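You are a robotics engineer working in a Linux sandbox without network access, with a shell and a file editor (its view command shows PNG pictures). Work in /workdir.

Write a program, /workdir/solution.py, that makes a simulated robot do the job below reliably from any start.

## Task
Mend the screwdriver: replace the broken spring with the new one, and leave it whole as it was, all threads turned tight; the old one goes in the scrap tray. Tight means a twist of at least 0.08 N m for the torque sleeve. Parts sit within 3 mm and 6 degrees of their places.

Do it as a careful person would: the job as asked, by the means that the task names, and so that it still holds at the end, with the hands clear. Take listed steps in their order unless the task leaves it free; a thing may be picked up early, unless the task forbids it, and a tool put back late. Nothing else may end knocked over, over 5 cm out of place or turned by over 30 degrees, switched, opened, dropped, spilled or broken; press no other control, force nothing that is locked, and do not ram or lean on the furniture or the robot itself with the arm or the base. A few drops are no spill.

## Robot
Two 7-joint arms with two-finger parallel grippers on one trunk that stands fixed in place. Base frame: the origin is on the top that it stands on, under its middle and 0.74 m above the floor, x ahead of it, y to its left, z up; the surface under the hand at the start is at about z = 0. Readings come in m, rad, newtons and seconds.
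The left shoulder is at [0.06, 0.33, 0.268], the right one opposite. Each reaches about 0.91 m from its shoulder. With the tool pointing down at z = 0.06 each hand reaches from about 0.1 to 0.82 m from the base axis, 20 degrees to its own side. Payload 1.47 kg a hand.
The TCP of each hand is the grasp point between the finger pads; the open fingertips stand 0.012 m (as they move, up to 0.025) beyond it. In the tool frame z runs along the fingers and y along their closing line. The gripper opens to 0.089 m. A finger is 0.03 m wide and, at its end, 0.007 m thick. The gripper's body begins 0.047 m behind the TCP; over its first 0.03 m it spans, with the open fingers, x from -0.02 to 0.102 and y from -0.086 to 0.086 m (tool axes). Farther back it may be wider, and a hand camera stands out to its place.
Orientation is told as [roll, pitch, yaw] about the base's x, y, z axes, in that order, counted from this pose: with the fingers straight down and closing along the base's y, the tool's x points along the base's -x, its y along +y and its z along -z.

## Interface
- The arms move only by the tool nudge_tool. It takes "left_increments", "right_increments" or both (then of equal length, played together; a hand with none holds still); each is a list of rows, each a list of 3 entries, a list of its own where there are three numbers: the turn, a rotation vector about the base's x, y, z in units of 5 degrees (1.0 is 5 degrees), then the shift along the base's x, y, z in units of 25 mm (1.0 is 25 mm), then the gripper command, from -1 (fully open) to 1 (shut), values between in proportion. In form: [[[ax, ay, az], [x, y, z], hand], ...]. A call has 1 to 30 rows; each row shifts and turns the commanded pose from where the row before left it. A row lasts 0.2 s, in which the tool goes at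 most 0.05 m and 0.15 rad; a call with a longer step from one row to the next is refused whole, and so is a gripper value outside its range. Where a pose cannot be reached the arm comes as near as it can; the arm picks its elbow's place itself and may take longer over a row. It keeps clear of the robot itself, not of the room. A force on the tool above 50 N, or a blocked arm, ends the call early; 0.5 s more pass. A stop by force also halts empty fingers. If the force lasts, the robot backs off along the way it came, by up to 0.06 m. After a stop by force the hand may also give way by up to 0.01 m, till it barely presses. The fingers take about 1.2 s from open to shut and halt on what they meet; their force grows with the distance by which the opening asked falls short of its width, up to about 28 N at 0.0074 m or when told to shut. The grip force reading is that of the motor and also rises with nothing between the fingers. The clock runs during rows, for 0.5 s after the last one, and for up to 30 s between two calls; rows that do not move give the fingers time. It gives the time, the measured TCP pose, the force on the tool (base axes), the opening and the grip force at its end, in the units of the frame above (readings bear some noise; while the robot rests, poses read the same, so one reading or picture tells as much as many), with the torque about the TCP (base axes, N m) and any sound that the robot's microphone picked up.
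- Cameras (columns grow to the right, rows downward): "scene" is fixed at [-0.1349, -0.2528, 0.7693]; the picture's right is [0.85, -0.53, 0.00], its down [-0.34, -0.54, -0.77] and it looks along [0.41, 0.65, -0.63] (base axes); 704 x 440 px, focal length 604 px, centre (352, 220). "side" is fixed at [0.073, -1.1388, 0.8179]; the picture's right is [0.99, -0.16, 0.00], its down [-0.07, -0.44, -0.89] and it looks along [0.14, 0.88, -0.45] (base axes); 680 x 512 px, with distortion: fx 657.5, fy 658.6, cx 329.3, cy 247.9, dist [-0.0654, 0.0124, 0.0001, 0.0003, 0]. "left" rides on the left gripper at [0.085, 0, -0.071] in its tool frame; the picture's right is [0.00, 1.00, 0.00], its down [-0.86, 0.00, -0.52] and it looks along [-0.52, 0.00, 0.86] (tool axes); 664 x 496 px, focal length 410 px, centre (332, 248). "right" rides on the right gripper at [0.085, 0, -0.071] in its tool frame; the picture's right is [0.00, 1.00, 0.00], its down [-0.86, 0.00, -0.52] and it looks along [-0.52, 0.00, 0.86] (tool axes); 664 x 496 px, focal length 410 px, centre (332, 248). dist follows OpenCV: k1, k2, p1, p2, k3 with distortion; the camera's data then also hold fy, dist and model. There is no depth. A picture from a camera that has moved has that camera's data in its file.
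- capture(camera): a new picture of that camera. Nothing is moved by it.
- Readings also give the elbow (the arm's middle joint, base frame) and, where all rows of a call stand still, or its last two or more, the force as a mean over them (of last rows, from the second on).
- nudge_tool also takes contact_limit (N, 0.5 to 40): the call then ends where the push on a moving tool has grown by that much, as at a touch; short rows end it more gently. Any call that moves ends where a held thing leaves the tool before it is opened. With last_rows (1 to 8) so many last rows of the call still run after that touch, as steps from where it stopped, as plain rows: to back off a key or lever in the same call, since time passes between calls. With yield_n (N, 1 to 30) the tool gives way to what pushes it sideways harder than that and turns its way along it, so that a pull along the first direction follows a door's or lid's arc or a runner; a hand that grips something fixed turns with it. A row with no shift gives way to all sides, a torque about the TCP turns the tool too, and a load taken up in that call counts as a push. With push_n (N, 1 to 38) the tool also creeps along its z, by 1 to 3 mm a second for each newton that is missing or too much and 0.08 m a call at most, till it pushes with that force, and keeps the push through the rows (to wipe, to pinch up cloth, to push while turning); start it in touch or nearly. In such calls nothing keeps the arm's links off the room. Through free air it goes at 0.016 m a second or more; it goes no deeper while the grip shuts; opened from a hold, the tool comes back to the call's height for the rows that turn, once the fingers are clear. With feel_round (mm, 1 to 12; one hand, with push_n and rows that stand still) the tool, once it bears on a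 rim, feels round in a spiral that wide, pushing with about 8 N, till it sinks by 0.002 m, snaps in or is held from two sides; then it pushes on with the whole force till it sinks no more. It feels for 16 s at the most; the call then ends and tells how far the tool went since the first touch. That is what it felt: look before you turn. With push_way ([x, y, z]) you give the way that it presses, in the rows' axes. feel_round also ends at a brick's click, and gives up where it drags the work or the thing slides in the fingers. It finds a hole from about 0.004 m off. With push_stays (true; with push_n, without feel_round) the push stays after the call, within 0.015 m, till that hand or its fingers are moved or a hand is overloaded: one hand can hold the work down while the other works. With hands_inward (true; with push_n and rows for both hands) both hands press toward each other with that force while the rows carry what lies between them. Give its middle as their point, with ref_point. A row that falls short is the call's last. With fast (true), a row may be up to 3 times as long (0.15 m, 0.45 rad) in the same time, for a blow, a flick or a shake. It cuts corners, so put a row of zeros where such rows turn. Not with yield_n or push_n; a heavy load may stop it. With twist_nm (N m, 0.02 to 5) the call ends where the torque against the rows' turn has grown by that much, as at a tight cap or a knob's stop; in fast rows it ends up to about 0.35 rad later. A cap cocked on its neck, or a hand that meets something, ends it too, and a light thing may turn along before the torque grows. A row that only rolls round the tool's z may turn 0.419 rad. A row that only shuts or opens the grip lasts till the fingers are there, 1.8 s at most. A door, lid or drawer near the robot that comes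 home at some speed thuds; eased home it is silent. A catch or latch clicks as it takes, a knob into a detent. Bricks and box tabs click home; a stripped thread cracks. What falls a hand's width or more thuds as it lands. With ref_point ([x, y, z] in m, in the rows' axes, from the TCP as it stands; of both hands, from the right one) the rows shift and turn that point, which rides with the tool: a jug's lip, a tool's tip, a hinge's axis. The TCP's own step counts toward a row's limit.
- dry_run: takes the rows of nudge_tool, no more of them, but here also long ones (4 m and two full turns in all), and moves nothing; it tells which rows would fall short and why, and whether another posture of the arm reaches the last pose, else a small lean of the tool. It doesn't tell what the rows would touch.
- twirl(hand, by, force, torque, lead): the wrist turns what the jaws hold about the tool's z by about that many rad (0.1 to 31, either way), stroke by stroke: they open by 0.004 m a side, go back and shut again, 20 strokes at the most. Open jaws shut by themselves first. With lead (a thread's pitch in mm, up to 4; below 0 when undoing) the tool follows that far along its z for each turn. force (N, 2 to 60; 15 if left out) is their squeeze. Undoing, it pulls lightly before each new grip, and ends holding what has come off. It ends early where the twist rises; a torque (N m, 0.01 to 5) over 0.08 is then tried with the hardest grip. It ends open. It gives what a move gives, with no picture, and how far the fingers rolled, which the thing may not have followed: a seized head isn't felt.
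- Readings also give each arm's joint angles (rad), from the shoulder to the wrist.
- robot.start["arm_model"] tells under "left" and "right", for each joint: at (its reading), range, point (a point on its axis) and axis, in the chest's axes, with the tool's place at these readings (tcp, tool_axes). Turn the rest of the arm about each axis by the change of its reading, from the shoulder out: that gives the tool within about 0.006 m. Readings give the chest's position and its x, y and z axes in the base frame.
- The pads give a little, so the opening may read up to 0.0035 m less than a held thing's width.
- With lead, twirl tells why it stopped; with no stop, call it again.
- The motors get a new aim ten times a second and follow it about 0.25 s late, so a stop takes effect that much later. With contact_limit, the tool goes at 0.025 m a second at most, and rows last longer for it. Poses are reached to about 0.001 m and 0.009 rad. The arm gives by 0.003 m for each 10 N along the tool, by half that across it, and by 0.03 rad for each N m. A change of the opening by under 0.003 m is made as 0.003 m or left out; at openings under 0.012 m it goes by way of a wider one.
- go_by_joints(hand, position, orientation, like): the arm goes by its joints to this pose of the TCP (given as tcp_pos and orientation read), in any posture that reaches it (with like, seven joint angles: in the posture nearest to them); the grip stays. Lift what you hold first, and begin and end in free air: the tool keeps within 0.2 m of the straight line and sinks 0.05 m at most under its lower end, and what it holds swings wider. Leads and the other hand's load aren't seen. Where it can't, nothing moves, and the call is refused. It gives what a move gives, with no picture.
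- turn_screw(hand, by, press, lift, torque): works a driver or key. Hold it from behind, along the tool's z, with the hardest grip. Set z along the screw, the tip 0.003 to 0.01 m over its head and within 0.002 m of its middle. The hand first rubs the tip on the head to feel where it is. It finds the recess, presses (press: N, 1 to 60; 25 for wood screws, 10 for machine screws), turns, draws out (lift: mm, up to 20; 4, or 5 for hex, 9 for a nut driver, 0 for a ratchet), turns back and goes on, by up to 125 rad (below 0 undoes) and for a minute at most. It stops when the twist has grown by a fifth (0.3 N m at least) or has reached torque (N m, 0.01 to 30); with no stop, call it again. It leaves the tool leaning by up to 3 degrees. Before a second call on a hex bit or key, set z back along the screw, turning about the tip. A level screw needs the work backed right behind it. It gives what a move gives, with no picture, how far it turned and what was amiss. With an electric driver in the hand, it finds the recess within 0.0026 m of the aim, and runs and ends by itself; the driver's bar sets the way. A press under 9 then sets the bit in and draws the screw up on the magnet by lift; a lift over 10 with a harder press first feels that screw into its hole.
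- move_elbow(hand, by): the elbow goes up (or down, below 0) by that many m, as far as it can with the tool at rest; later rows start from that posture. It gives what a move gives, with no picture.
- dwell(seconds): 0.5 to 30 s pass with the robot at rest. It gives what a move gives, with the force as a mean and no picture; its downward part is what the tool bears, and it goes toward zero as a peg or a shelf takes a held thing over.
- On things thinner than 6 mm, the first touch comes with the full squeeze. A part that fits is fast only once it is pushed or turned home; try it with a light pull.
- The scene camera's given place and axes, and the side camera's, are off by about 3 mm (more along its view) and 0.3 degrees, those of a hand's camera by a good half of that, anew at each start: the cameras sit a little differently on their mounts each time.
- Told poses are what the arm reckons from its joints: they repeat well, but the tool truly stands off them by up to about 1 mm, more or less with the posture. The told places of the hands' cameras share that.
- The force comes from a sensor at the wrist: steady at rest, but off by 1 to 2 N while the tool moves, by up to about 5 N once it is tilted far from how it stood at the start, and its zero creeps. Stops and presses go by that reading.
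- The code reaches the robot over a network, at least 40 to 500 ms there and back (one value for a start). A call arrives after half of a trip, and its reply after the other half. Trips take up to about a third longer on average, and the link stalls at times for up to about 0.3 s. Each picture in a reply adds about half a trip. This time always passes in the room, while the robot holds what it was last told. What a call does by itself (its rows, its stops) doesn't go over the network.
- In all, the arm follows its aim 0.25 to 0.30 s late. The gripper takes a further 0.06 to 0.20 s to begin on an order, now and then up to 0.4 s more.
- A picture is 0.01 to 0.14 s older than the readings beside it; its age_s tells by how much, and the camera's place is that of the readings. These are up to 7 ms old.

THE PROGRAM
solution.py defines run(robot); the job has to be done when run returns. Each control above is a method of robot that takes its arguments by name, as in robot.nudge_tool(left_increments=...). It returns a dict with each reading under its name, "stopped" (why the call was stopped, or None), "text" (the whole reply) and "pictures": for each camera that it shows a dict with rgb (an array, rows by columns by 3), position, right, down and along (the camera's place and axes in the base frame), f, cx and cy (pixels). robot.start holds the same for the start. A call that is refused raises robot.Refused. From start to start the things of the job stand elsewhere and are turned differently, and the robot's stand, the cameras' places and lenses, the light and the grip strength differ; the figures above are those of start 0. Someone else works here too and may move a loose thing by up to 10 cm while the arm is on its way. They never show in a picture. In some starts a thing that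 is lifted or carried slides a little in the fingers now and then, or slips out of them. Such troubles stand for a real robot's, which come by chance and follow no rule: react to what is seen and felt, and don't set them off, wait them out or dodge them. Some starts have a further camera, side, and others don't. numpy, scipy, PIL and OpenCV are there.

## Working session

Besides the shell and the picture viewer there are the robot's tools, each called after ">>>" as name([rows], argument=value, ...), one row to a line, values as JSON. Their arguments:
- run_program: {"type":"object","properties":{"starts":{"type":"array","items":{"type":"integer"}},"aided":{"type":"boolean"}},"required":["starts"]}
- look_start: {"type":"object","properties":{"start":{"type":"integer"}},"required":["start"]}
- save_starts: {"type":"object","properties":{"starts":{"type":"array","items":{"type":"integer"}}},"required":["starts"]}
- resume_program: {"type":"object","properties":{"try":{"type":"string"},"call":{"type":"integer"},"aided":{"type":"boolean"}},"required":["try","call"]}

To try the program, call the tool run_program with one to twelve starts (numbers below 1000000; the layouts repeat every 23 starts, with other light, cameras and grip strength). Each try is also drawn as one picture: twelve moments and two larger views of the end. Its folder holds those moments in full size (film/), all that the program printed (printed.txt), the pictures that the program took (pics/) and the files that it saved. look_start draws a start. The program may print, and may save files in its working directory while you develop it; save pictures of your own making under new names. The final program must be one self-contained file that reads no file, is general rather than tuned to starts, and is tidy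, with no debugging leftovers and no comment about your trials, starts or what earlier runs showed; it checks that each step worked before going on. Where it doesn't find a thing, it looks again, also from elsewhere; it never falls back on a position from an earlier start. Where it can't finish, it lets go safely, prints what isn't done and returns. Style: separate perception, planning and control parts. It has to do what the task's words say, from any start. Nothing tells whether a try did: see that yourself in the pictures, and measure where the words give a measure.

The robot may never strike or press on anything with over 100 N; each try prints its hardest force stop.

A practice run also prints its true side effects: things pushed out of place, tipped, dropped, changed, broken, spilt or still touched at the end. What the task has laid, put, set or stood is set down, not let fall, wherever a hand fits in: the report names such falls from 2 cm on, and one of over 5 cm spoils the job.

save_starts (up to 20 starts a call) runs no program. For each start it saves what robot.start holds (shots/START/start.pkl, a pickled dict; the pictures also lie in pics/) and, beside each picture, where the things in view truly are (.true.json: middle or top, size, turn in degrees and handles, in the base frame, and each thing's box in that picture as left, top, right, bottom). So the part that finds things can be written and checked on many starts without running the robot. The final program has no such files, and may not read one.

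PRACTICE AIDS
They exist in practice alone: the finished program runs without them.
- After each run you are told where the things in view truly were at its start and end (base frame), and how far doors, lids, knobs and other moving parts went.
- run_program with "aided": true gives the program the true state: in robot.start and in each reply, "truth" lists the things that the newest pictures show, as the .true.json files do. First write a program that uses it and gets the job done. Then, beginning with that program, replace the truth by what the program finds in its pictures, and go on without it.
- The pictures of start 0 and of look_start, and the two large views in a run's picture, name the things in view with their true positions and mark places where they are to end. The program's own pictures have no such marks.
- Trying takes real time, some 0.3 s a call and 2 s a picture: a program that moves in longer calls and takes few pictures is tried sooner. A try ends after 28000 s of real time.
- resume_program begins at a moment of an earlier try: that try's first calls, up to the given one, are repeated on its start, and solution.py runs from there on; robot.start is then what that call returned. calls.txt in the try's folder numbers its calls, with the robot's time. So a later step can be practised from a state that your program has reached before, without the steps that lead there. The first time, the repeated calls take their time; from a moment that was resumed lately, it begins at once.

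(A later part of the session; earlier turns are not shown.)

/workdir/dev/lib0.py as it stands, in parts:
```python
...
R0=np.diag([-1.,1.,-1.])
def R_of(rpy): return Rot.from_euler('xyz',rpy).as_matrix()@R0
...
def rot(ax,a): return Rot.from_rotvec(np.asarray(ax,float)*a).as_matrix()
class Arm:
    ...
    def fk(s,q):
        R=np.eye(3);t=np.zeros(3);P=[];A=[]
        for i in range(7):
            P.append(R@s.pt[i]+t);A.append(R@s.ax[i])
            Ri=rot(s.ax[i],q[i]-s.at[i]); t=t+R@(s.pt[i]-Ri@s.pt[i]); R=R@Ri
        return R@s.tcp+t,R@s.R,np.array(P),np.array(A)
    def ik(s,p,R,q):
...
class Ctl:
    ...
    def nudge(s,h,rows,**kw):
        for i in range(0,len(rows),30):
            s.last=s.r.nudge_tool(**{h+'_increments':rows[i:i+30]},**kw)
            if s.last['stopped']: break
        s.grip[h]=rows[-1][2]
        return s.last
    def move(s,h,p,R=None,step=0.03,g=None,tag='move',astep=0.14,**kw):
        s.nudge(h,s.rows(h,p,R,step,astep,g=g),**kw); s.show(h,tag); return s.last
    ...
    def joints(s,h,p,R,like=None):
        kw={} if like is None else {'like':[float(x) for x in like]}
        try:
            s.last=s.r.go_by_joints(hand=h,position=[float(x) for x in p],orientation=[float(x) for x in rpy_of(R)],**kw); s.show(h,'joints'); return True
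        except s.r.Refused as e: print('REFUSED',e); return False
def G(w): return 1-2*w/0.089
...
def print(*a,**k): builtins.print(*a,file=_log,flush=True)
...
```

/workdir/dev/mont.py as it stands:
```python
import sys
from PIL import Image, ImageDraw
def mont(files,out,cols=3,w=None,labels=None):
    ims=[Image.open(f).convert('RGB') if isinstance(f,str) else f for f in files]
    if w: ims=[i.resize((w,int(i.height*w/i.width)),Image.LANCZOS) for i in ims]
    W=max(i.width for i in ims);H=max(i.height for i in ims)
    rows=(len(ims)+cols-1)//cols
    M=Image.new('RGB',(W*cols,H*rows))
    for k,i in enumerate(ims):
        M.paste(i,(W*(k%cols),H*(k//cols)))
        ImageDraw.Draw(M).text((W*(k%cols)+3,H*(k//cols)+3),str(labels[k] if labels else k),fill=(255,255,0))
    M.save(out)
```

View /workdir/tmp/a.png

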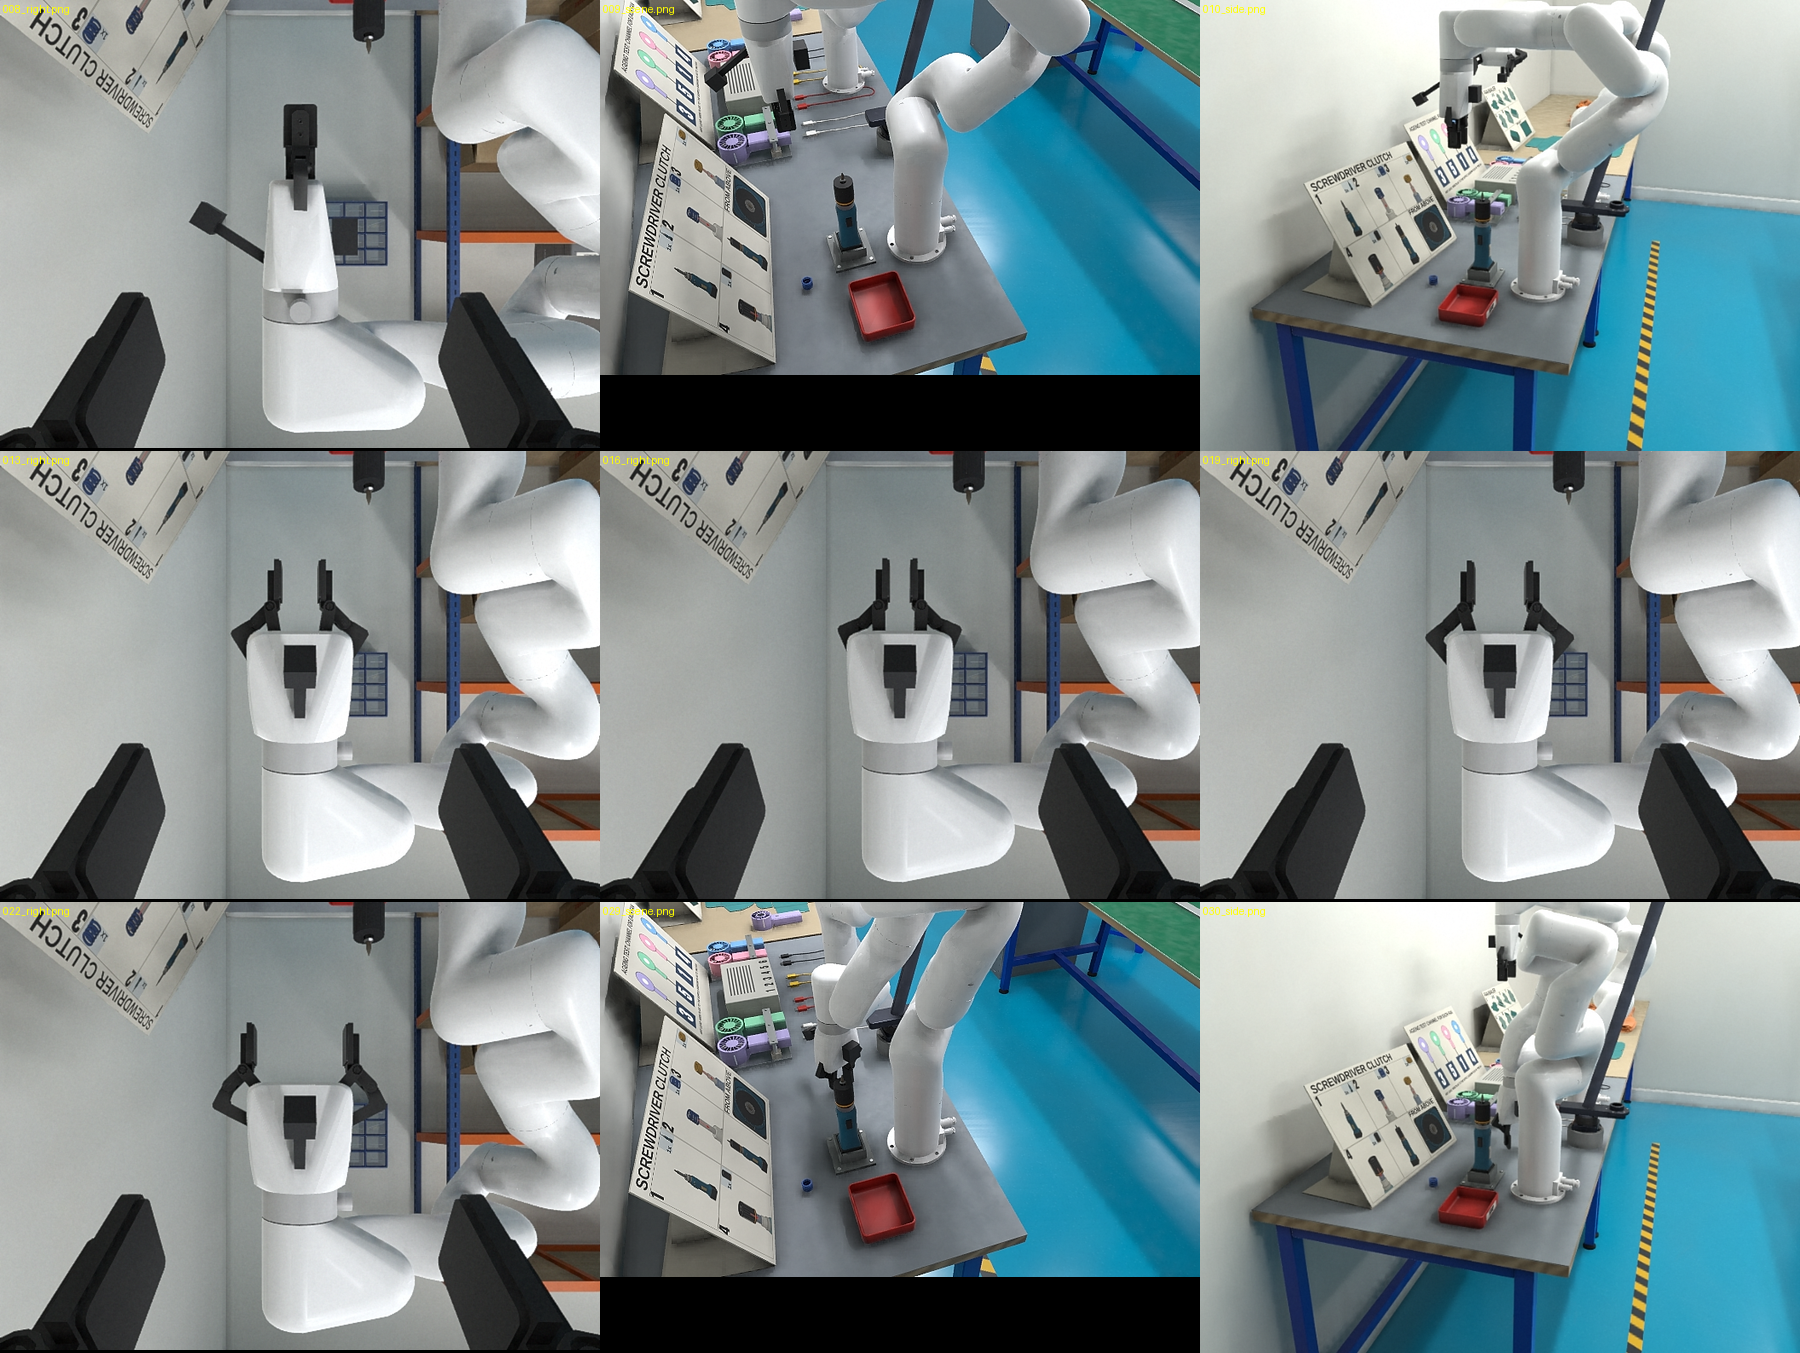

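```bash
cd /workdir; mkdir -p src; cat > src/a_base.py <<'E'
"""Replace the clutch spring of a cordless screwdriver that stands in a holder.

From the bottom up, the spindle carries a spring, a thrust ring and, screwed on
over both, the torque sleeve.  The program unscrews the sleeve, takes off ring and
broken spring, lays that in the scrap tray, and builds the clutch up again round
the new spring.

Sections: geometry and part data, perception, planning, control, the job.
Lengths are in metres, angles in radians; the bench top is z = 0.
"""
from dataclasses import dataclass, field, replace
from functools import cached_property, lru_cache

import cv2
import numpy as np
from scipy.ndimage import map_coordinates
from scipy.optimize import least_squares
from scipy.spatial.transform import Rotation

# =============================================================================
# Geometry
# =============================================================================

X, Y, UP = np.eye(3)
FINGERS_DOWN = np.diag([-1.0, 1.0, -1.0])


def unit(vector):
    return vector / np.linalg.norm(vector, axis=-1, keepdims=True)


def wrap(angle):
    return (angle + np.pi) % (2 * np.pi) - np.pi


def heading(vector):
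    return np.arctan2(vector[1], vector[0])


def level(angle):
    """The horizontal unit vector with this heading."""
    return np.array([np.cos(angle), np.sin(angle), 0.0])


def at_height(point, z):
    return np.array([point[0], point[1], z])


def apart(a, b):
    """Horizontal distance."""
    return float(np.hypot(a[0] - b[0], a[1] - b[1]))


def turn(vector):
    """The matrix of a rotation vector."""
    return cv2.Rodrigues(np.asarray(vector, float))[0]


def turn_between(start, end):
    return Rotation.from_matrix(end @ start.T).as_rotvec()


def tool_axes(side, tilt=0.0):
    """Tool axes with the camera toward the heading `side`; a positive tilt raises the camera."""
    return turn(UP * (side + np.pi)) @ FINGERS_DOWN @ turn(Y * tilt)


@dataclass(frozen=True, eq=False)
class Pose:
    pos: np.ndarray
    axes: np.ndarray

    def to_world(self, points):
        return self.pos + np.asarray(points) @ self.axes.T

    def to_local(self, points):
        return (np.asarray(points) - self.pos) @ self.axes

    def shifted(self, vector):
        return Pose(self.pos + vector, self.axes)

    def toward(self, other, share):
        return Pose(self.pos + share * (other.pos - self.pos),
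                    turn(share * turn_between(self.axes, other.axes)) @ self.axes)

    @property
    def side(self):
        return wrap(heading(self.axes[:, 1]) + np.pi / 2)

    @property
    def tilt(self):
        return np.arctan2(self.axes[2, 0], -self.axes[2, 2])


FULL_OPENING = 0.089
FINGER_HALF_WIDTH = 0.015
HAND_CAMERA = np.array([0.085, 0.0, -0.071])


def finger_reach(opening):
    """How far the fingertips stand beyond the TCP; they swing on 55 mm links."""
    return np.sqrt(0.0547 ** 2 - (opening / 2 - 0.0095) ** 2) - 0.0297


E
cat > dev/t2.py <<'E'
import sys,pickle; sys.path.insert(0,'/workdir/dev')
exec(open('/workdir/src/a_base.py').read())
from mont import *
LINKS=[(0,(0,0,-0.22),(0,0,0),0.048),(1,(0,0,0),(0,-0.06,0),0.05),(2,(0,-0.07,0),(0,-0.07,0.09),0.05),(2,(0,-0.07,0.09),(0,0,0.12),0.048),(2,(0,0,0.12),(0,0,0.2),0.048),
(3,(0,0,0.2),(0.0525,0.06,0.293),0.046),(4,(0.0525,0.06,0.293),(0.0525,0,0.293),0.046),(4,(0.0525,0,0.293),(-0.025,0,0.37),0.045),(4,(-0.025,0,0.37),(-0.025,0,0.5),0.042),(5,(-0.025,0,0.5),(-0.025,-0.055,0.6355),0.04),
(6,(-0.025,0,0.6355),(-0.101,0,0.6355),0.041),(6,(-0.101,0,0.6355),(-0.101,0,0.73),0.041),(6,(-0.025,0,0.6355),(-0.101,0,0.69),0.04)]
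def boxes(o):
    t=finger_reach(o);k=0.06+0.29*o
    B=[((-0.022,-0.055,-0.08),(0.022,0.055,-0.047)),((-0.034,-0.053,-0.15),(0.034,0.053,-0.08)),((-0.06,-0.021,-0.122),(-0.03,0.021,-0.08)),((0.072,-0.016,-0.097),(0.105,0.016,-0.064)),((0.03,-0.006,-0.13),(0.08,0.006,-0.09)),((-0.01,0.035,-0.175),(0.01,0.055,-0.155))]
    for s in(1,-1):
        B+=[((-0.015,s*o/2,t-0.012),(0.015,s*(o/2+0.007),t)),((-0.015,s*o/2,t-0.05),(0.015,s*(o/2+0.015),t-0.012)),((-0.01,s*o/2,-0.06),(0.01,s*k,-0.03))]
    return B
from lib0 import Arm,R_of
ims=[]
for run,s,idx in(('007_start22',22,[0,1,2,4,8,10]),('007_start14',14,[1,2,9])):
  st=pickle.load(open(f'/workdir/shots/{s}/start.pkl','rb'));D=pickle.load(open(f'/workdir/runs/{run}/D.pkl','rb'))
  a=Arm(st,'left');_,_,P0,A0=a.fk(np.zeros(7))
  for i in idx:
    r=D[i];(n,p),=r['pictures'].items();im=cv2.resize(p['rgb'],None,fx=2,fy=2)
    def pr(w):
        d=(w-p['position'])@np.c_[p['right'],p['down'],p['along']]; return 2*(d[...,:2]/d[...,2:]*p['f']+[p['cx'],p['cy']]),d[...,2]
    q=r['left_joint angles'];R=np.eye(3);t=np.zeros(3);F=[(R,t)]
    for j in range(7):
        Ri=turn(A0[j]*q[j]);t=t+R@(P0[j]-Ri@P0[j]);R=R@Ri;F.append((R,t))
    m=np.zeros(im.shape[:2],np.uint8)
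    for l,u,v,rad in LINKS:
        for w in np.linspace(u,v,12):
            c,d=pr(F[l][0]@(w+P0[0])+F[l][1]); cv2.circle(m,tuple(c.astype(int)),int(2*rad*p['f']/d),1,-1)
    cv2.drawContours(im,cv2.findContours(m,cv2.RETR_LIST,1)[0],-1,(255,0,0),2)
    T=Pose(np.array(r['left_tcp_pos']),R_of(r['left_orientation']))
    for lo,hi in boxes(r['left_finger_gap']):
        c=np.array([[x,y,z] for x in(lo[0],hi[0]) for y in(lo[1],hi[1]) for z in(lo[2],hi[2])])
        cv2.polylines(im,[cv2.convexHull(pr(T.to_world(c))[0].astype(np.int32))],True,(0,255,0),2)
    ims.append(Image.fromarray(im))
mont(ims,'/workdir/tmp/a.png',3,600)
print(tool_axes(0.3,0.5),Pose(UP,tool_axes(0.3,0.5)).side,Pose(UP,tool_axes(0.3,0.5)).tilt)
E
cd tmp; python3 ../dev/t2.py
```

```text
Traceback (most recent call last):
  File "/workdir/tmp/../dev/t2.py", line 22, in <module>
    q=r['left_joint angles'];R=np.eye(3);t=np.zeros(3);F=[(R,t)]
      ~^^^^^^^^^^^^^^^^^^^^^
KeyError: 'left_joint angles'
```

View /workdir/tmp/a.png

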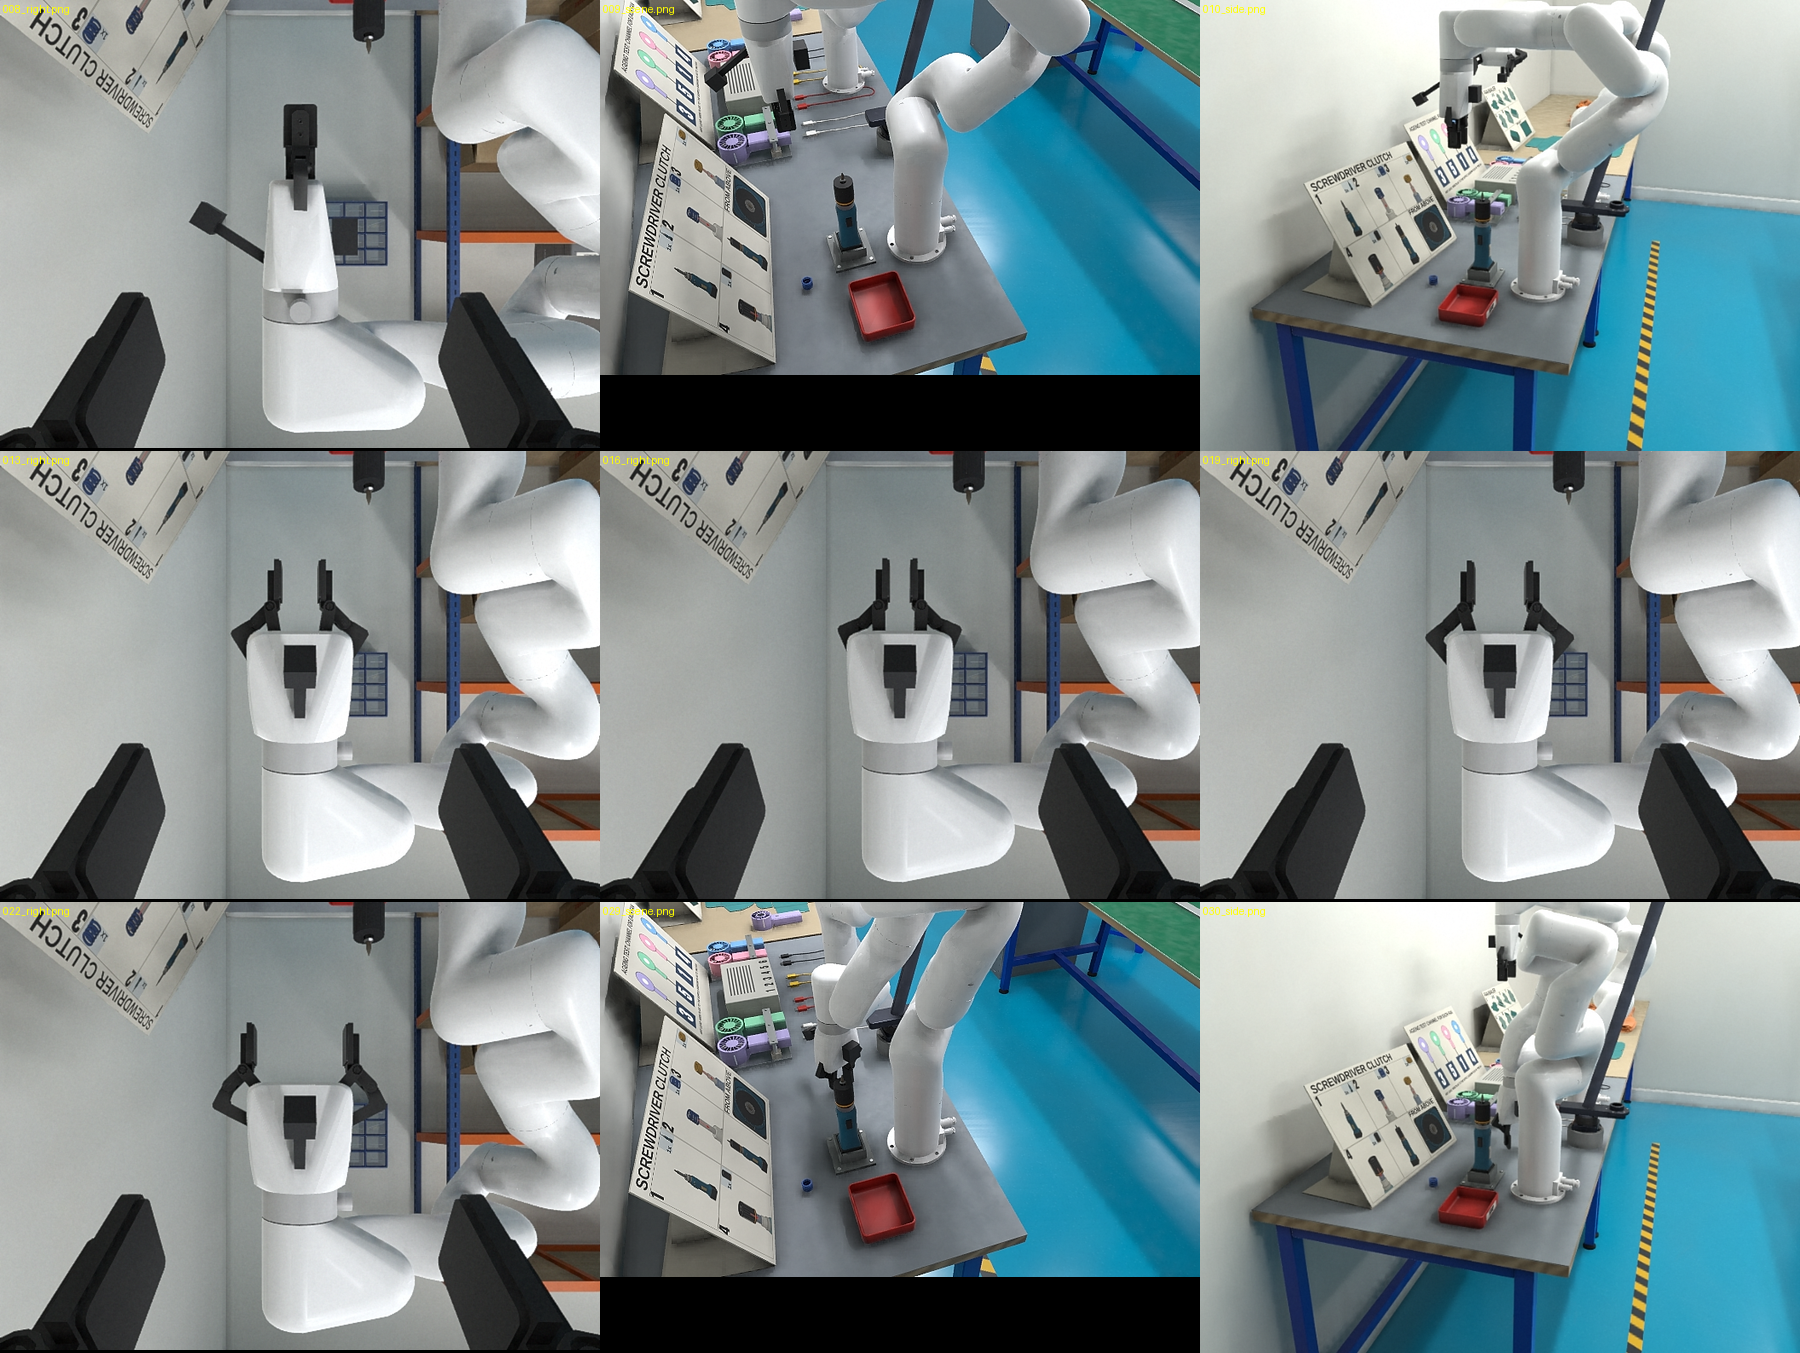

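```bash
cd /workdir; python3 - <<'E'
s=open('dev/t2.py').read()
s=s.replace("    q=r['left_joint angles'];","""    r=dict(r); pp,yw,q0,g=([0.28,0.25,0.33],np.pi,[0.1,-0.9,0.1,2.4,0.1,1.6,0.2],.036) if i<4 else ([0.28,0.25,0.33],np.pi/2,[0.6,-0.9,-0.2,2.4,-0.1,1.6,-1.1],.089 if i==8 else .036) if i<9 else ([0.17,0.11,0.035],2.1,[0.6,-0.4,0.65,3.0,0.5,0.5,-0.25],.036)
    r.update({'left_tcp_pos':pp,'left_orientation':[0,0,yw],'left_finger_gap':g}); q=a.ik(np.array(pp),R_of([0,0,yw]),q0);""")
s=s.replace("[0,1,2,4,8,10]","[0,2,4,8]").replace("[1,2,9]","[1,9]").replace("3,600)","3,500)")
s+="\nprint({k:v for k,v in D[0].items() if k not in('pictures','truth')})"
open('dev/t2.py','w').write(s)
E
rm tmp/a.png; cd tmp; python3 ../dev/t2.py
```

```text
[[ 0.83838664  0.29552021  0.45801271]
 [ 0.25934338 -0.95533649  0.14167993]
 [ 0.47942554  0.         -0.87758256]] 0.2999999999999998 0.5
{'stopped': None, 'text': 'taken', 'taken': ''}
```

View /workdir/tmp/a.png

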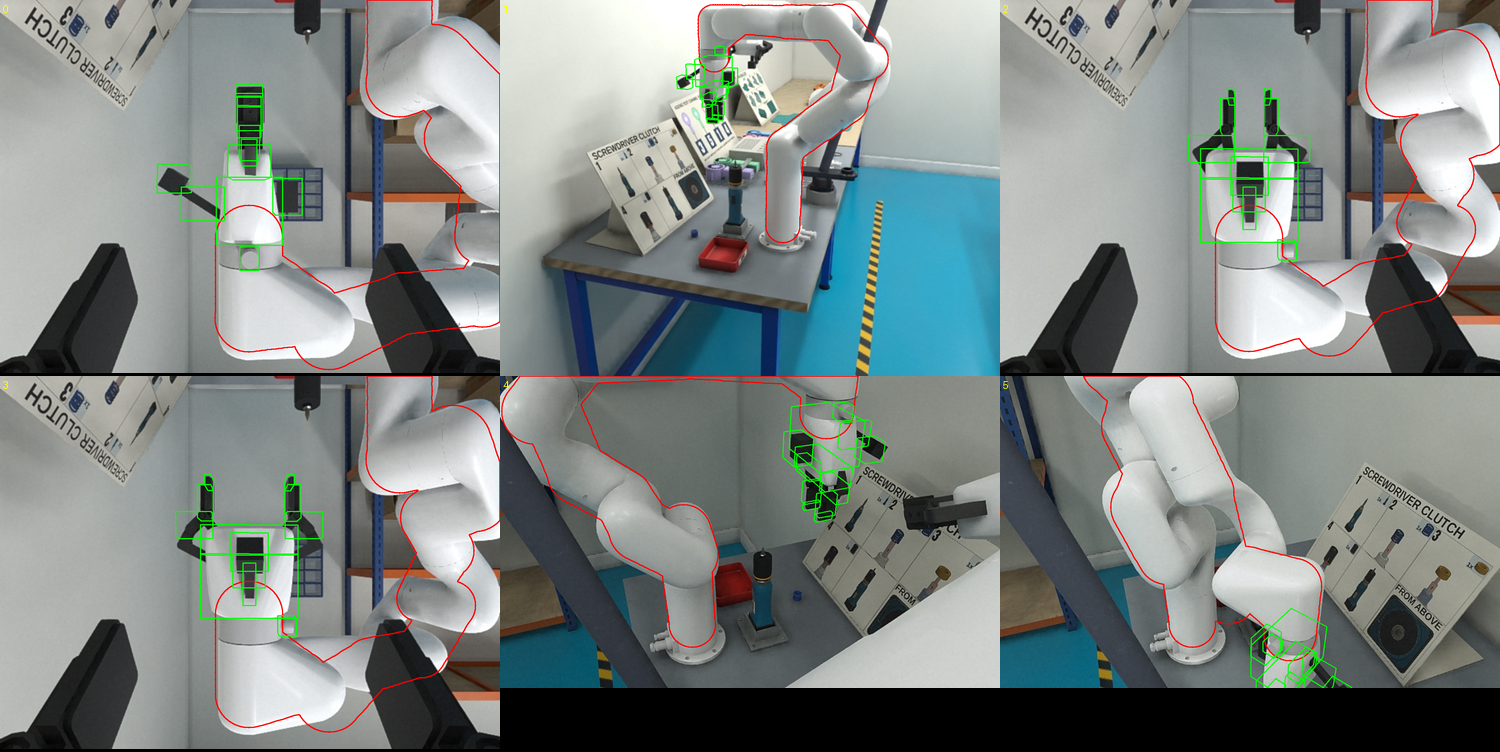

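```bash
cd /workdir/dev; cat > exp1.py <<'E'
def run(robot):
    c=Ctl(robot); h='left'; z0=robot.start['left_tcp_pos'][2]
    mode=0 if abs(z0-0.3706)<.001 else 1 if abs(z0-0.3525)<.001 else 2
    def sh(tag=''):
        l=c.last; print(tag,l['time'],l[h+'_tcp_pos'],l[h+'_orientation'][2],l.get(h+'_mean force',l[h+'_force']),l[h+'_moment'][2],l[h+'_finger_gap'],l[h+'_gripper_force'],(l['stopped'] or '')[:90],[(k,v) for k,v in l.items() if not k.startswith(('left','right','chest')) and k not in('time','text','pictures','stopped','truth','arm_model')] or '')
    Ctl.show=lambda *a:None
    def T():
        print('  T',[(t['name'][:8],t['centre'],t['yaw']) for t in robot.capture(camera='left')['truth'] if t['name'][:4] in('torq','cord','thru','brok')])
    c.joints('left',[0.2,0.31,0.30],R_of([0,0,np.pi]),[0,-1.3,0,2.7,0,1.7,0])
    c.move('left',[0.2,0.31,0.186],g=G(0.046))
    op=G(0.044)
    def roll(a,g,st=0.4):
        n=int(np.ceil(abs(a)/st)); return [[[0,0,np.degrees(a)/5/n],[0,0,0],g]]*n
    H=lambda g,n=1:[[[0,0,0],[0,0,0],g]]*n
    if mode==0:
        c.nudge(h,H(1,3)); sh()
        for a in [0.03,0.03,0.1,0.2,0.3]+[-0.2]*2+[-0.05]*18:
            c.nudge(h,roll(a,1,0.1)+H(1,2)); sh(a)
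        T()
    elif mode==1:
        c.nudge(h,roll(-1,op)+H(1)+roll(2,1)+H(op)); sh(); T()
        c.last=robot.twirl(hand=h,by=4,torque=0.12,lead=1.5); sh('twirl'); T()
        c.move(h,[0.2,0.31,0.186],R_of([0,0,np.pi]),g=op)
        c.nudge(h,H(1)+roll(1,1)+H(op)); sh(); T()
        g=G(0.034)
        c.nudge(h,H(g)); sh()
        c.nudge(h,roll(-2,g,0.1),twist_nm=0.06); sh(); T()
    else:
        c.nudge(h,roll(-1,op)); sh()
        for i in range(7):
            c.nudge(h,(H(G(0.028))+roll(2,G(0.028))+H(op)+roll(-2,op))*2); sh(); 
            if i in(0,5,6):T()
        c.nudge(h,roll(1,op)+H(1)); sh()
        c.move(h,[0.2,0.31,0.26],step=0.01); T()
        for dx,dy in((0,0),(1.5,0),(0,1.5),(-2.5,0),(0,-2.5),(3.5,0)):
            p=np.array([0.2+dx/1e3,0.31+dy/1e3,0])
            c.move(h,p+[0,0,0.23]);c.move(h,p+[0,0,0.18],contact_limit=3,step=0.004); sh((dx,dy)); c.move(h,p+[0,0,0.26],step=0.01); T()
E
cat lib0.py exp1.py > ../solution.py
```

```text
(no output)
```

>>> run_program(starts=[0,1,2], aided=true)

```text
start 0: the program ran to its end; ended at 38 s after 29 calls; force stops 0; side effects: cl sleeve is still touched; picture: runs/008_start0/film.png
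truly, at the start (base frame, m): new spring middle [0.177, 0.221, 0.01], turned 125.0 degrees; torque sleeve middle [0.2, 0.31, 0.174], turned -90.0 degrees; scrap tray top [0.18, 0.47, 0.004], turned -90.0 degrees; clutch leaflet middle [0.445, 0.242, 0.133], turned -74.0 degrees; purple and green fan jig middle [0.349, -0.113, 0.031], turned -90.0 degrees; wide white plug middle [0.202, -0.109, 0.005], turned -90.0 degrees; cordless screwdriver middle [0.2, 0.31, 0.114], turned -90.0 degrees; narrow white plug middle [0.201, -0.156, 0.005], turned -90.0 degrees
truly, at the end (base frame, m): new spring middle [0.177, 0.221, 0.01], turned 125.0 degrees; torque sleeve middle [0.2, 0.31, 0.174], turned -91.0 degrees; scrap tray top [0.18, 0.47, 0.004], turned -90.0 degrees; cordless screwdriver middle [0.2, 0.31, 0.114], turned -91.0 degrees; scrap tray middle [0.18, 0.47, 0.015], turned -90.0 degrees; clutch leaflet middle [0.445, 0.242, 0.133], turned -74.0 degrees; purple and green fan jig middle [0.349, -0.113, 0.031], turned -90.0 degrees; wide white plug middle [0.202, -0.109, 0.005], turned -90.0 degrees; narrow white plug middle [0.201, -0.156, 0.005], turned -90.0 degrees

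start 1: the program ran to its end; ended at 33 s after 12 calls; force stops 0; side effects: cl sleeve is still touched; picture: runs/008_start1/film.png
truly, at the start (base frame, m): new spring middle [0.053, 0.18, 0.01], turned -43.0 degrees; torque sleeve middle [0.2, 0.31, 0.174], turned -90.0 degrees; scrap tray top [0.18, 0.47, 0.004], turned -90.0 degrees; purple and green fan jig middle [0.349, -0.113, 0.031], turned -90.0 degrees; clutch leaflet middle [0.44, 0.293, 0.133], turned -94.0 degrees; scrap tray middle [0.18, 0.47, 0.015], turned -90.0 degrees
truly, at the end (base frame, m): new spring middle [0.053, 0.18, 0.01], turned -43.0 degrees; torque sleeve middle [0.2, 0.31, 0.174], turned -68.0 degrees; scrap tray top [0.18, 0.47, 0.004], turned -90.0 degrees; cordless screwdriver middle [0.2, 0.31, 0.114], turned -90.0 degrees; scrap tray middle [0.18, 0.47, 0.015], turned -90.0 degrees; clutch leaflet middle [0.44, 0.293, 0.133], turned -94.0 degrees; purple and green fan jig middle [0.349, -0.113, 0.031], turned -90.0 degrees

start 2: the program ran to its end; ended at 98 s after 40 calls; force stops 0; side effects: cl sleeve is still touched; picture: runs/008_start2/film.png
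truly, at the start (base frame, m): new spring middle [0.13, 0.249, 0.01], turned -85.0 degrees; torque sleeve middle [0.2, 0.31, 0.174], turned -90.0 degrees; scrap tray top [0.18, 0.47, 0.004], turned -90.0 degrees; clutch leaflet middle [0.442, 0.226, 0.133], turned -80.0 degrees; purple and green fan jig middle [0.349, -0.113, 0.031], turned -90.0 degrees; wide white plug middle [0.202, -0.109, 0.005], turned -90.0 degrees; cordless screwdriver middle [0.2, 0.31, 0.114], turned -90.0 degrees; narrow white plug middle [0.201, -0.157, 0.005], turned -90.0 degrees
truly, at the end (base frame, m): new spring middle [0.13, 0.249, 0.01], turned -85.0 degrees; thrust ring middle [0.2, 0.309, 0.189], turned -87.0 degrees; torque sleeve middle [0.203, 0.31, 0.253], turned 35.0 degrees; broken spring middle [0.199, 0.309, 0.174], turned -89.0 degrees; scrap tray top [0.18, 0.47, 0.004], turned -90.0 degrees; cordless screwdriver middle [0.2, 0.31, 0.114], turned -90.0 degrees; scrap tray middle [0.18, 0.47, 0.015], turned -90.0 degrees; clutch leaflet middle [0.442, 0.226, 0.133], turned -80.0 degrees; purple and green fan jig middle [0.349, -0.113, 0.031], turned -90.0 degrees; wide white plug middle [0.202, -0.109, 0.005], turned -90.0 degrees; narrow white plug middle [0.201, -0.157, 0.005], turned -90.0 degrees
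```

```bash
cd /workdir; ls -l --time-style=full-iso runs/008*/{log.txt,solution.py} | cut -c30-; cat runs/008*/log.txt | sed 's/, /,/g' | cut -c1-200
```

```text
 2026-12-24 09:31:53.674346682 +0000 runs/008_start0/log.txt
 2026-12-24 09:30:22.509359333 +0000 runs/008_start0/solution.py
 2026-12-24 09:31:28.522345762 +0000 runs/008_start1/log.txt
 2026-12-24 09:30:24.862436703 +0000 runs/008_start1/solution.py
 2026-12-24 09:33:47.442350840 +0000 runs/008_start2/log.txt
 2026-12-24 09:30:25.830951385 +0000 runs/008_start2/solution.py
 5.9 [0.2007,0.31,0.1855] 3.142 [0.14,0.51,0.46] 0.01 0.0361 27.8  
0.03 7.1 [0.2006,0.31,0.1856] -3.113 [0.26,0.2,0.25] -0.13 0.0361 28.3  
0.03 8.4 [0.2006,0.31,0.1856] -3.085 [-0.04,0.03,0.29] -0.13 0.0361 27.8  
0.1 9.6 [0.2006,0.3101,0.1856] -2.983 [0.1,0.55,0.38] -0.07 0.0361 28.2  
0.2 11.1 [0.2005,0.3102,0.1856] -2.784 [0.5,0.16,0.55] -0.04 0.0361 28.7  
0.3 12.7 [0.2005,0.3103,0.1857] -2.482 [-0.05,0.39,0.71] 0.02 0.0361 28.4  
-0.2 14.2 [0.2005,0.3102,0.1857] -2.677 [0.16,0.29,0.17] 0.03 0.0361 27.8  
-0.2 15.6 [0.2006,0.3103,0.1856] -2.88 [-0.08,-0.37,0.17] 0.06 0.0361 27.4  
-0.05 16.8 [0.2006,0.3102,0.1856] -2.93 [0.27,0.0,0.48] 0.09 0.0361 27.5  
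-0.05 18.1 [0.2006,0.3102,0.1856] -2.976 [0.14,-0.15,0.08] 0.11 0.0361 28.1  
-0.05 19.3 [0.2006,0.3102,0.1856] -3.028 [0.49,-0.4,0.15] 0.11 0.0361 27.8  
-0.05 20.6 [0.2006,0.3102,0.1856] -3.079 [0.35,-0.02,0.28] 0.15 0.0361 28.1  
-0.05 21.8 [0.2007,0.3102,0.1856] -3.128 [0.21,0.04,0.45] 0.12 0.0361 28.2  
-0.05 23.1 [0.2008,0.3102,0.1856] 3.114 [1.01,-0.62,0.22] 0.44 0.0361 28.2  
-0.05 24.3 [0.2011,0.3101,0.1856] 3.063 [2.52,-0.15,0.39] 0.31 0.0361 27.8  
-0.05 25.6 [0.2006,0.3101,0.1856] 3.016 [-0.54,-0.35,0.49] 0.26 0.0356 28.2  
-0.05 26.8 [0.2011,0.31,0.1856] 2.96 [1.49,-0.77,0.53] 0.25 0.0356 27.9  
-0.05 28.1 [0.2001,0.3105,0.1856] 2.906 [-0.48,-0.39,0.85] 0.13 0.0352 28.0  
-0.05 29.3 [0.2006,0.3104,0.1856] 2.862 [1.58,-1.22,0.6] 0.3 0.0348 28.0  
-0.05 30.6 [0.2009,0.31,0.1857] 2.824 [0.59,-1.18,0.49] 0.7 0.0352 28.3  
-0.05 31.8 [0.2,0.3102,0.1856] 2.768 [-1.56,0.47,1.01] 0.59 0.0356 27.9  
-0.05 33.1 [0.2005,0.3101,0.1856] 2.717 [2.28,-1.59,0.07] 0.51 0.0356 28.1  
-0.05 34.3 [0.2003,0.3101,0.1856] 2.668 [-0.61,0.01,0.8] 0.5 0.0361 27.5  
-0.05 35.6 [0.2008,0.3098,0.1857] 2.615 [2.34,-1.32,0.32] 0.39 0.0361 27.9  
-0.05 36.8 [0.2003,0.3102,0.1857] 2.562 [0.07,-0.15,0.72] 0.4 0.0361 27.4  
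-0.05 38.1 [0.2005,0.31,0.1857] 2.515 [0.52,-0.74,0.43] 0.38 0.0356 27.6  
  T [('torque s',[0.2,0.31,0.174],-91.0),('cordless',[0.2,0.31,0.114],-91.0)]
 8.1 [0.2001,0.3093,0.1865] -2.143 [-0.1,0.0,0.3] 0.0 0.044 0.1  
  T [('torque s',[0.2,0.31,0.175],23.0),('cordless',[0.2,0.31,0.114],-89.0)]
twirl 24.5 [0.2004,0.3097,0.186] -3.109 [-0.37,0.22,0.07] 0.0 0.0536 0.0 the twist at the wrist rose to the torque asked for [('fingers rolled',1.518),('strokes',3)]
  T [('torque s',[0.2,0.31,0.174],-82.0),('cordless',[0.2,0.31,0.114],-89.0)]
 28.7 [0.2002,0.3097,0.1859] -2.138 [-0.2,0.1,0.4] 0.0 0.0436 0.1  
  T [('torque s',[0.2,0.31,0.175],-28.0),('cordless',[0.2,0.31,0.114],-89.0)]
 30.1 [0.2001,0.3097,0.1859] -2.138 [-0.43,0.23,0.36] -0.01 0.036 4.8  
 32.5 [0.2,0.3099,0.1857] -2.897 [-0.3,-0.2,0.7] -0.06 0.0356 4.8 stopped in row 9 (left hand): the torque grew by the amount asked; the commanded pose is n [('stopped in row 9 (left hand)','the torqu
  T [('torque s',[0.2,0.31,0.174],-68.0),('cordless',[0.2,0.31,0.114],-90.0)]
 5.3 [0.2002,0.3102,0.1864] 2.138 [-0.4,0.3,0.5] -0.02 0.0428 0.2  
 12.8 [0.2,0.3105,0.1864] 2.135 [0.1,0.5,0.5] 0.0 0.0435 0.1  
  T [('torque s',[0.2,0.31,0.175],137.0),('cordless',[0.2,0.31,0.114],-89.0)]
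 20.3 [0.2006,0.3107,0.1859] 2.14 [0.0,0.0,0.1] 0.0 0.0435 0.0  
 27.5 [0.1998,0.3104,0.1861] 2.14 [-1.0,0.0,0.3] 0.01 0.0435 0.1  
 35.3 [0.2001,0.3109,0.1854] 2.14 [0.1,0.3,-0.1] 0.01 0.044 0.1  
 42.9 [0.2004,0.3109,0.1861] 2.14 [0.0,0.4,0.1] 0.02 0.0435 0.1  
 50.8 [0.2004,0.3107,0.1856] 2.136 [0.0,0.5,0.1] 0.01 0.0435 0.1  
  T [('torque s',[0.2,0.31,0.18],-179.0),('cordless',[0.2,0.31,0.114],-89.0)]
 58.1 [0.2001,0.3107,0.1858] 2.138 [0.0,0.1,-0.2] 0.02 0.0445 0.1  
  T [('torque s',[0.2,0.31,0.18],35.0),('cordless',[0.2,0.31,0.114],-89.0)]
 60.6 [0.2005,0.3105,0.1864] -3.138 [0.2,-0.6,1.7] 0.01 0.0355 28.2  
  T [('thrust r',[0.2,0.31,0.189],-90.0),('torque s',[0.199,0.31,0.253],35.0),('broken s',[0.2,0.31,0.174],-90.0),('cordless',[0.2,0.31,0.114],-89.0)]
(0,0) 67.2 [0.2003,0.3099,0.1863] -3.14 [0.3,0.9,0.6] 0.0 0.0355 28.0 stopped in row 13 (left hand): the force on the tool changed by as much as was asked; the  [('stopped in row 13 (left hand)',"the 
  T [('thrust r',[0.2,0.31,0.189],-98.0),('torque s',[0.199,0.31,0.254],35.0),('broken s',[0.2,0.311,0.174],-93.0),('cordless',[0.2,0.31,0.114],-90.0)]
(1.5,0) 73.8 [0.2012,0.31,0.1864] -3.14 [-0.9,0.7,0.6] 0.02 0.0355 27.9 stopped in row 13 (left hand): the force on the tool changed by as much as was asked; the  [('stopped in row 13 (left hand)',"th
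  T [('thrust r',[0.2,0.31,0.189],-90.0),('torque s',[0.201,0.31,0.254],35.0),('broken s',[0.2,0.31,0.174],-90.0),('cordless',[0.2,0.31,0.114],-90.0)]
(0,1.5) 80.5 [0.2011,0.3107,0.1911] -3.139 [0.3,0.2,0.7] 0.0 0.0355 27.7 stopped in row 13 (left hand): the force on the tool changed by as much as was asked; the  [('stopped in row 13 (left hand)',"t
  T [('thrust r',[0.2,0.31,0.189],-90.0),('torque s',[0.198,0.312,0.253],35.0),('broken s',[0.2,0.31,0.174],-90.0),('cordless',[0.2,0.31,0.114],-90.0)]
(-2.5,0) 85.3 [0.1976,0.31,0.221] -3.138 [0.1,0.3,-0.2] 0.0 0.0355 27.7 stopped in row 4 (left hand): the force on the tool changed by as much as was asked; the c [('stopped in row 4 (left hand)',"the
  T [('thrust r',[0.199,0.31,0.189],-90.0),('torque s',[0.197,0.31,0.254],35.0),('broken s',[0.199,0.31,0.174],-90.0),('cordless',[0.2,0.31,0.114],-90.0)]
(0,-2.5) 91.2 [0.2006,0.3082,0.1911] -3.14 [0.0,1.0,0.4] 0.0 0.0355 28.4 stopped in row 12 (left hand): the force on the tool changed by as much as was asked; the  [('stopped in row 12 (left hand)',"t
  T [('thrust r',[0.2,0.309,0.189],-87.0),('torque s',[0.199,0.307,0.254],35.0),('broken s',[0.199,0.31,0.174],-89.0),('cordless',[0.2,0.31,0.114],-90.0)]
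(3.5,0) 96.0 [0.2037,0.31,0.2215] -3.14 [-0.3,0.4,0.5] 0.01 0.0355 27.7 stopped in row 4 (left hand): the force on the tool changed by as much as was asked; the c [('stopped in row 4 (left hand)',"the
  T [('thrust r',[0.2,0.309,0.189],-87.0),('torque s',[0.203,0.31,0.253],35.0),('broken s',[0.199,0.309,0.174],-89.0),('cordless',[0.2,0.31,0.114],-90.0)]
```

```bash
cd /workdir/dev; cat > t3.py <<'E'
import pickle,numpy as np,cv2
from scipy.spatial.transform import Rotation as Rot
for s in range(10):
    d=pickle.load(open(f'../shots/{s}/start.pkl','rb'));p=d['pictures']['left']
    R=Rot.from_euler('xyz',d['left_orientation']).as_matrix()@np.diag([-1,1,-1])
    g=cv2.GaussianBlur(p['rgb'].mean(2),(0,0),1); m=g[290:420]<0.6*np.median(g[300:420,250:400])
    L=m[:,100:332];Rr=m[:,332:560]
    print(s,np.round((p['position']-d['left_tcp_pos'])@R*1e3,1),p['f'],p['cx'],p['cy'],p['rgb'].shape,p.get('dist'),'inner',np.nonzero(L.any(0))[0].max()+100,np.nonzero(Rr.any(0))[0].min()+332,'top',np.nonzero(Rr.any(1))[0].min()+290, d['pictures']['scene'].get('dist'),d['pictures']['scene']['f'])
E
python3 t3.py
cat > exp1.py <<'E'
def TA(side,tilt=0): return rot([0,0,1],side+np.pi)@R0@rot([0,1,0],tilt)
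def run(robot):
    c=Ctl(robot); h='left'; D=[]
    s=[t for t in robot.start['truth'] if t['name']=='torque sleeve'][0]['centre']
    def snap(cam='left'):
        r=robot.capture(camera=cam); D.append((r,dict(c.last,pictures=None)))
    c.move('right',[0.32,-0.17,0.42],step=0.045)
    a0=np.arctan2(s[1]-0.33,s[0]-0.06)
    for i,a in enumerate(a0+np.array([0.7,-0.2,-1.0])):
        p=[0.06+0.26*np.cos(a),0.33+0.26*np.sin(a),0.38]
        if i==0: c.joints(h,p,TA(a,0.35),[-a,-1,0,2.3,0,1.5,0])
        else: c.move(h,p,TA(a,0.35),step=0.04)
        snap()
    snap('scene')
    c.move(h,[s[0],s[1],0.27],TA(a0),g=G(0.055));snap()
    c.move(h,[s[0],s[1],0.186]);snap()
    c.move(h,[s[0],s[1],0.186],TA(a0+1));snap()
    c.move(h,[s[0],s[1],0.186],TA(a0-1));snap()
    pickle.dump(D,open('D.pkl','wb'))
E
cat lib0.py exp1.py > ../solution.py
```

```text
0 [ 84.4   1.3 -69.8] 409.5 332.0 248.0 (496, 664, 3) None inner 269 483 top 313 None 604.4
1 [ 84.2   0.6 -70.2] 409.5 332.0 248.0 (496, 664, 3) None inner 265 480 top 322 None 604.4
2 [ 84.1  -0.2 -70.5] 409.5 332.0 248.0 (496, 664, 3) None inner 269 477 top 316 None 604.4
3 [ 84.8  -0.7 -70. ] 409.5 332.0 248.0 (496, 664, 3) None inner 286 490 top 316 None 604.4
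4 [ 86.    0.6 -70. ] 409.5 332.0 248.0 (496, 664, 3) None inner 268 477 top 313 None 604.4
5 [ 84.1   0.6 -69.9] 409.5 332.0 248.0 (496, 664, 3) None inner 271 479 top 318 None 604.4
6 [ 84.    0.9 -70. ] 409.5 332.0 248.0 (496, 664, 3) None inner 272 480 top 318 None 604.4
7 [ 84.4  -1.  -69.9] 409.5 332.0 248.0 (496, 664, 3) None inner 271 476 top 317 None 604.4
8 [ 83.7  -0.4 -69.9] 409.5 332.0 248.0 (496, 664, 3) None inner 267 490 top 315 None 596.7
9 [ 85.2   1.4 -70. ] 409.5 332.0 248.0 (496, 664, 3) None inner 267 481 top 312 None 580.0
```

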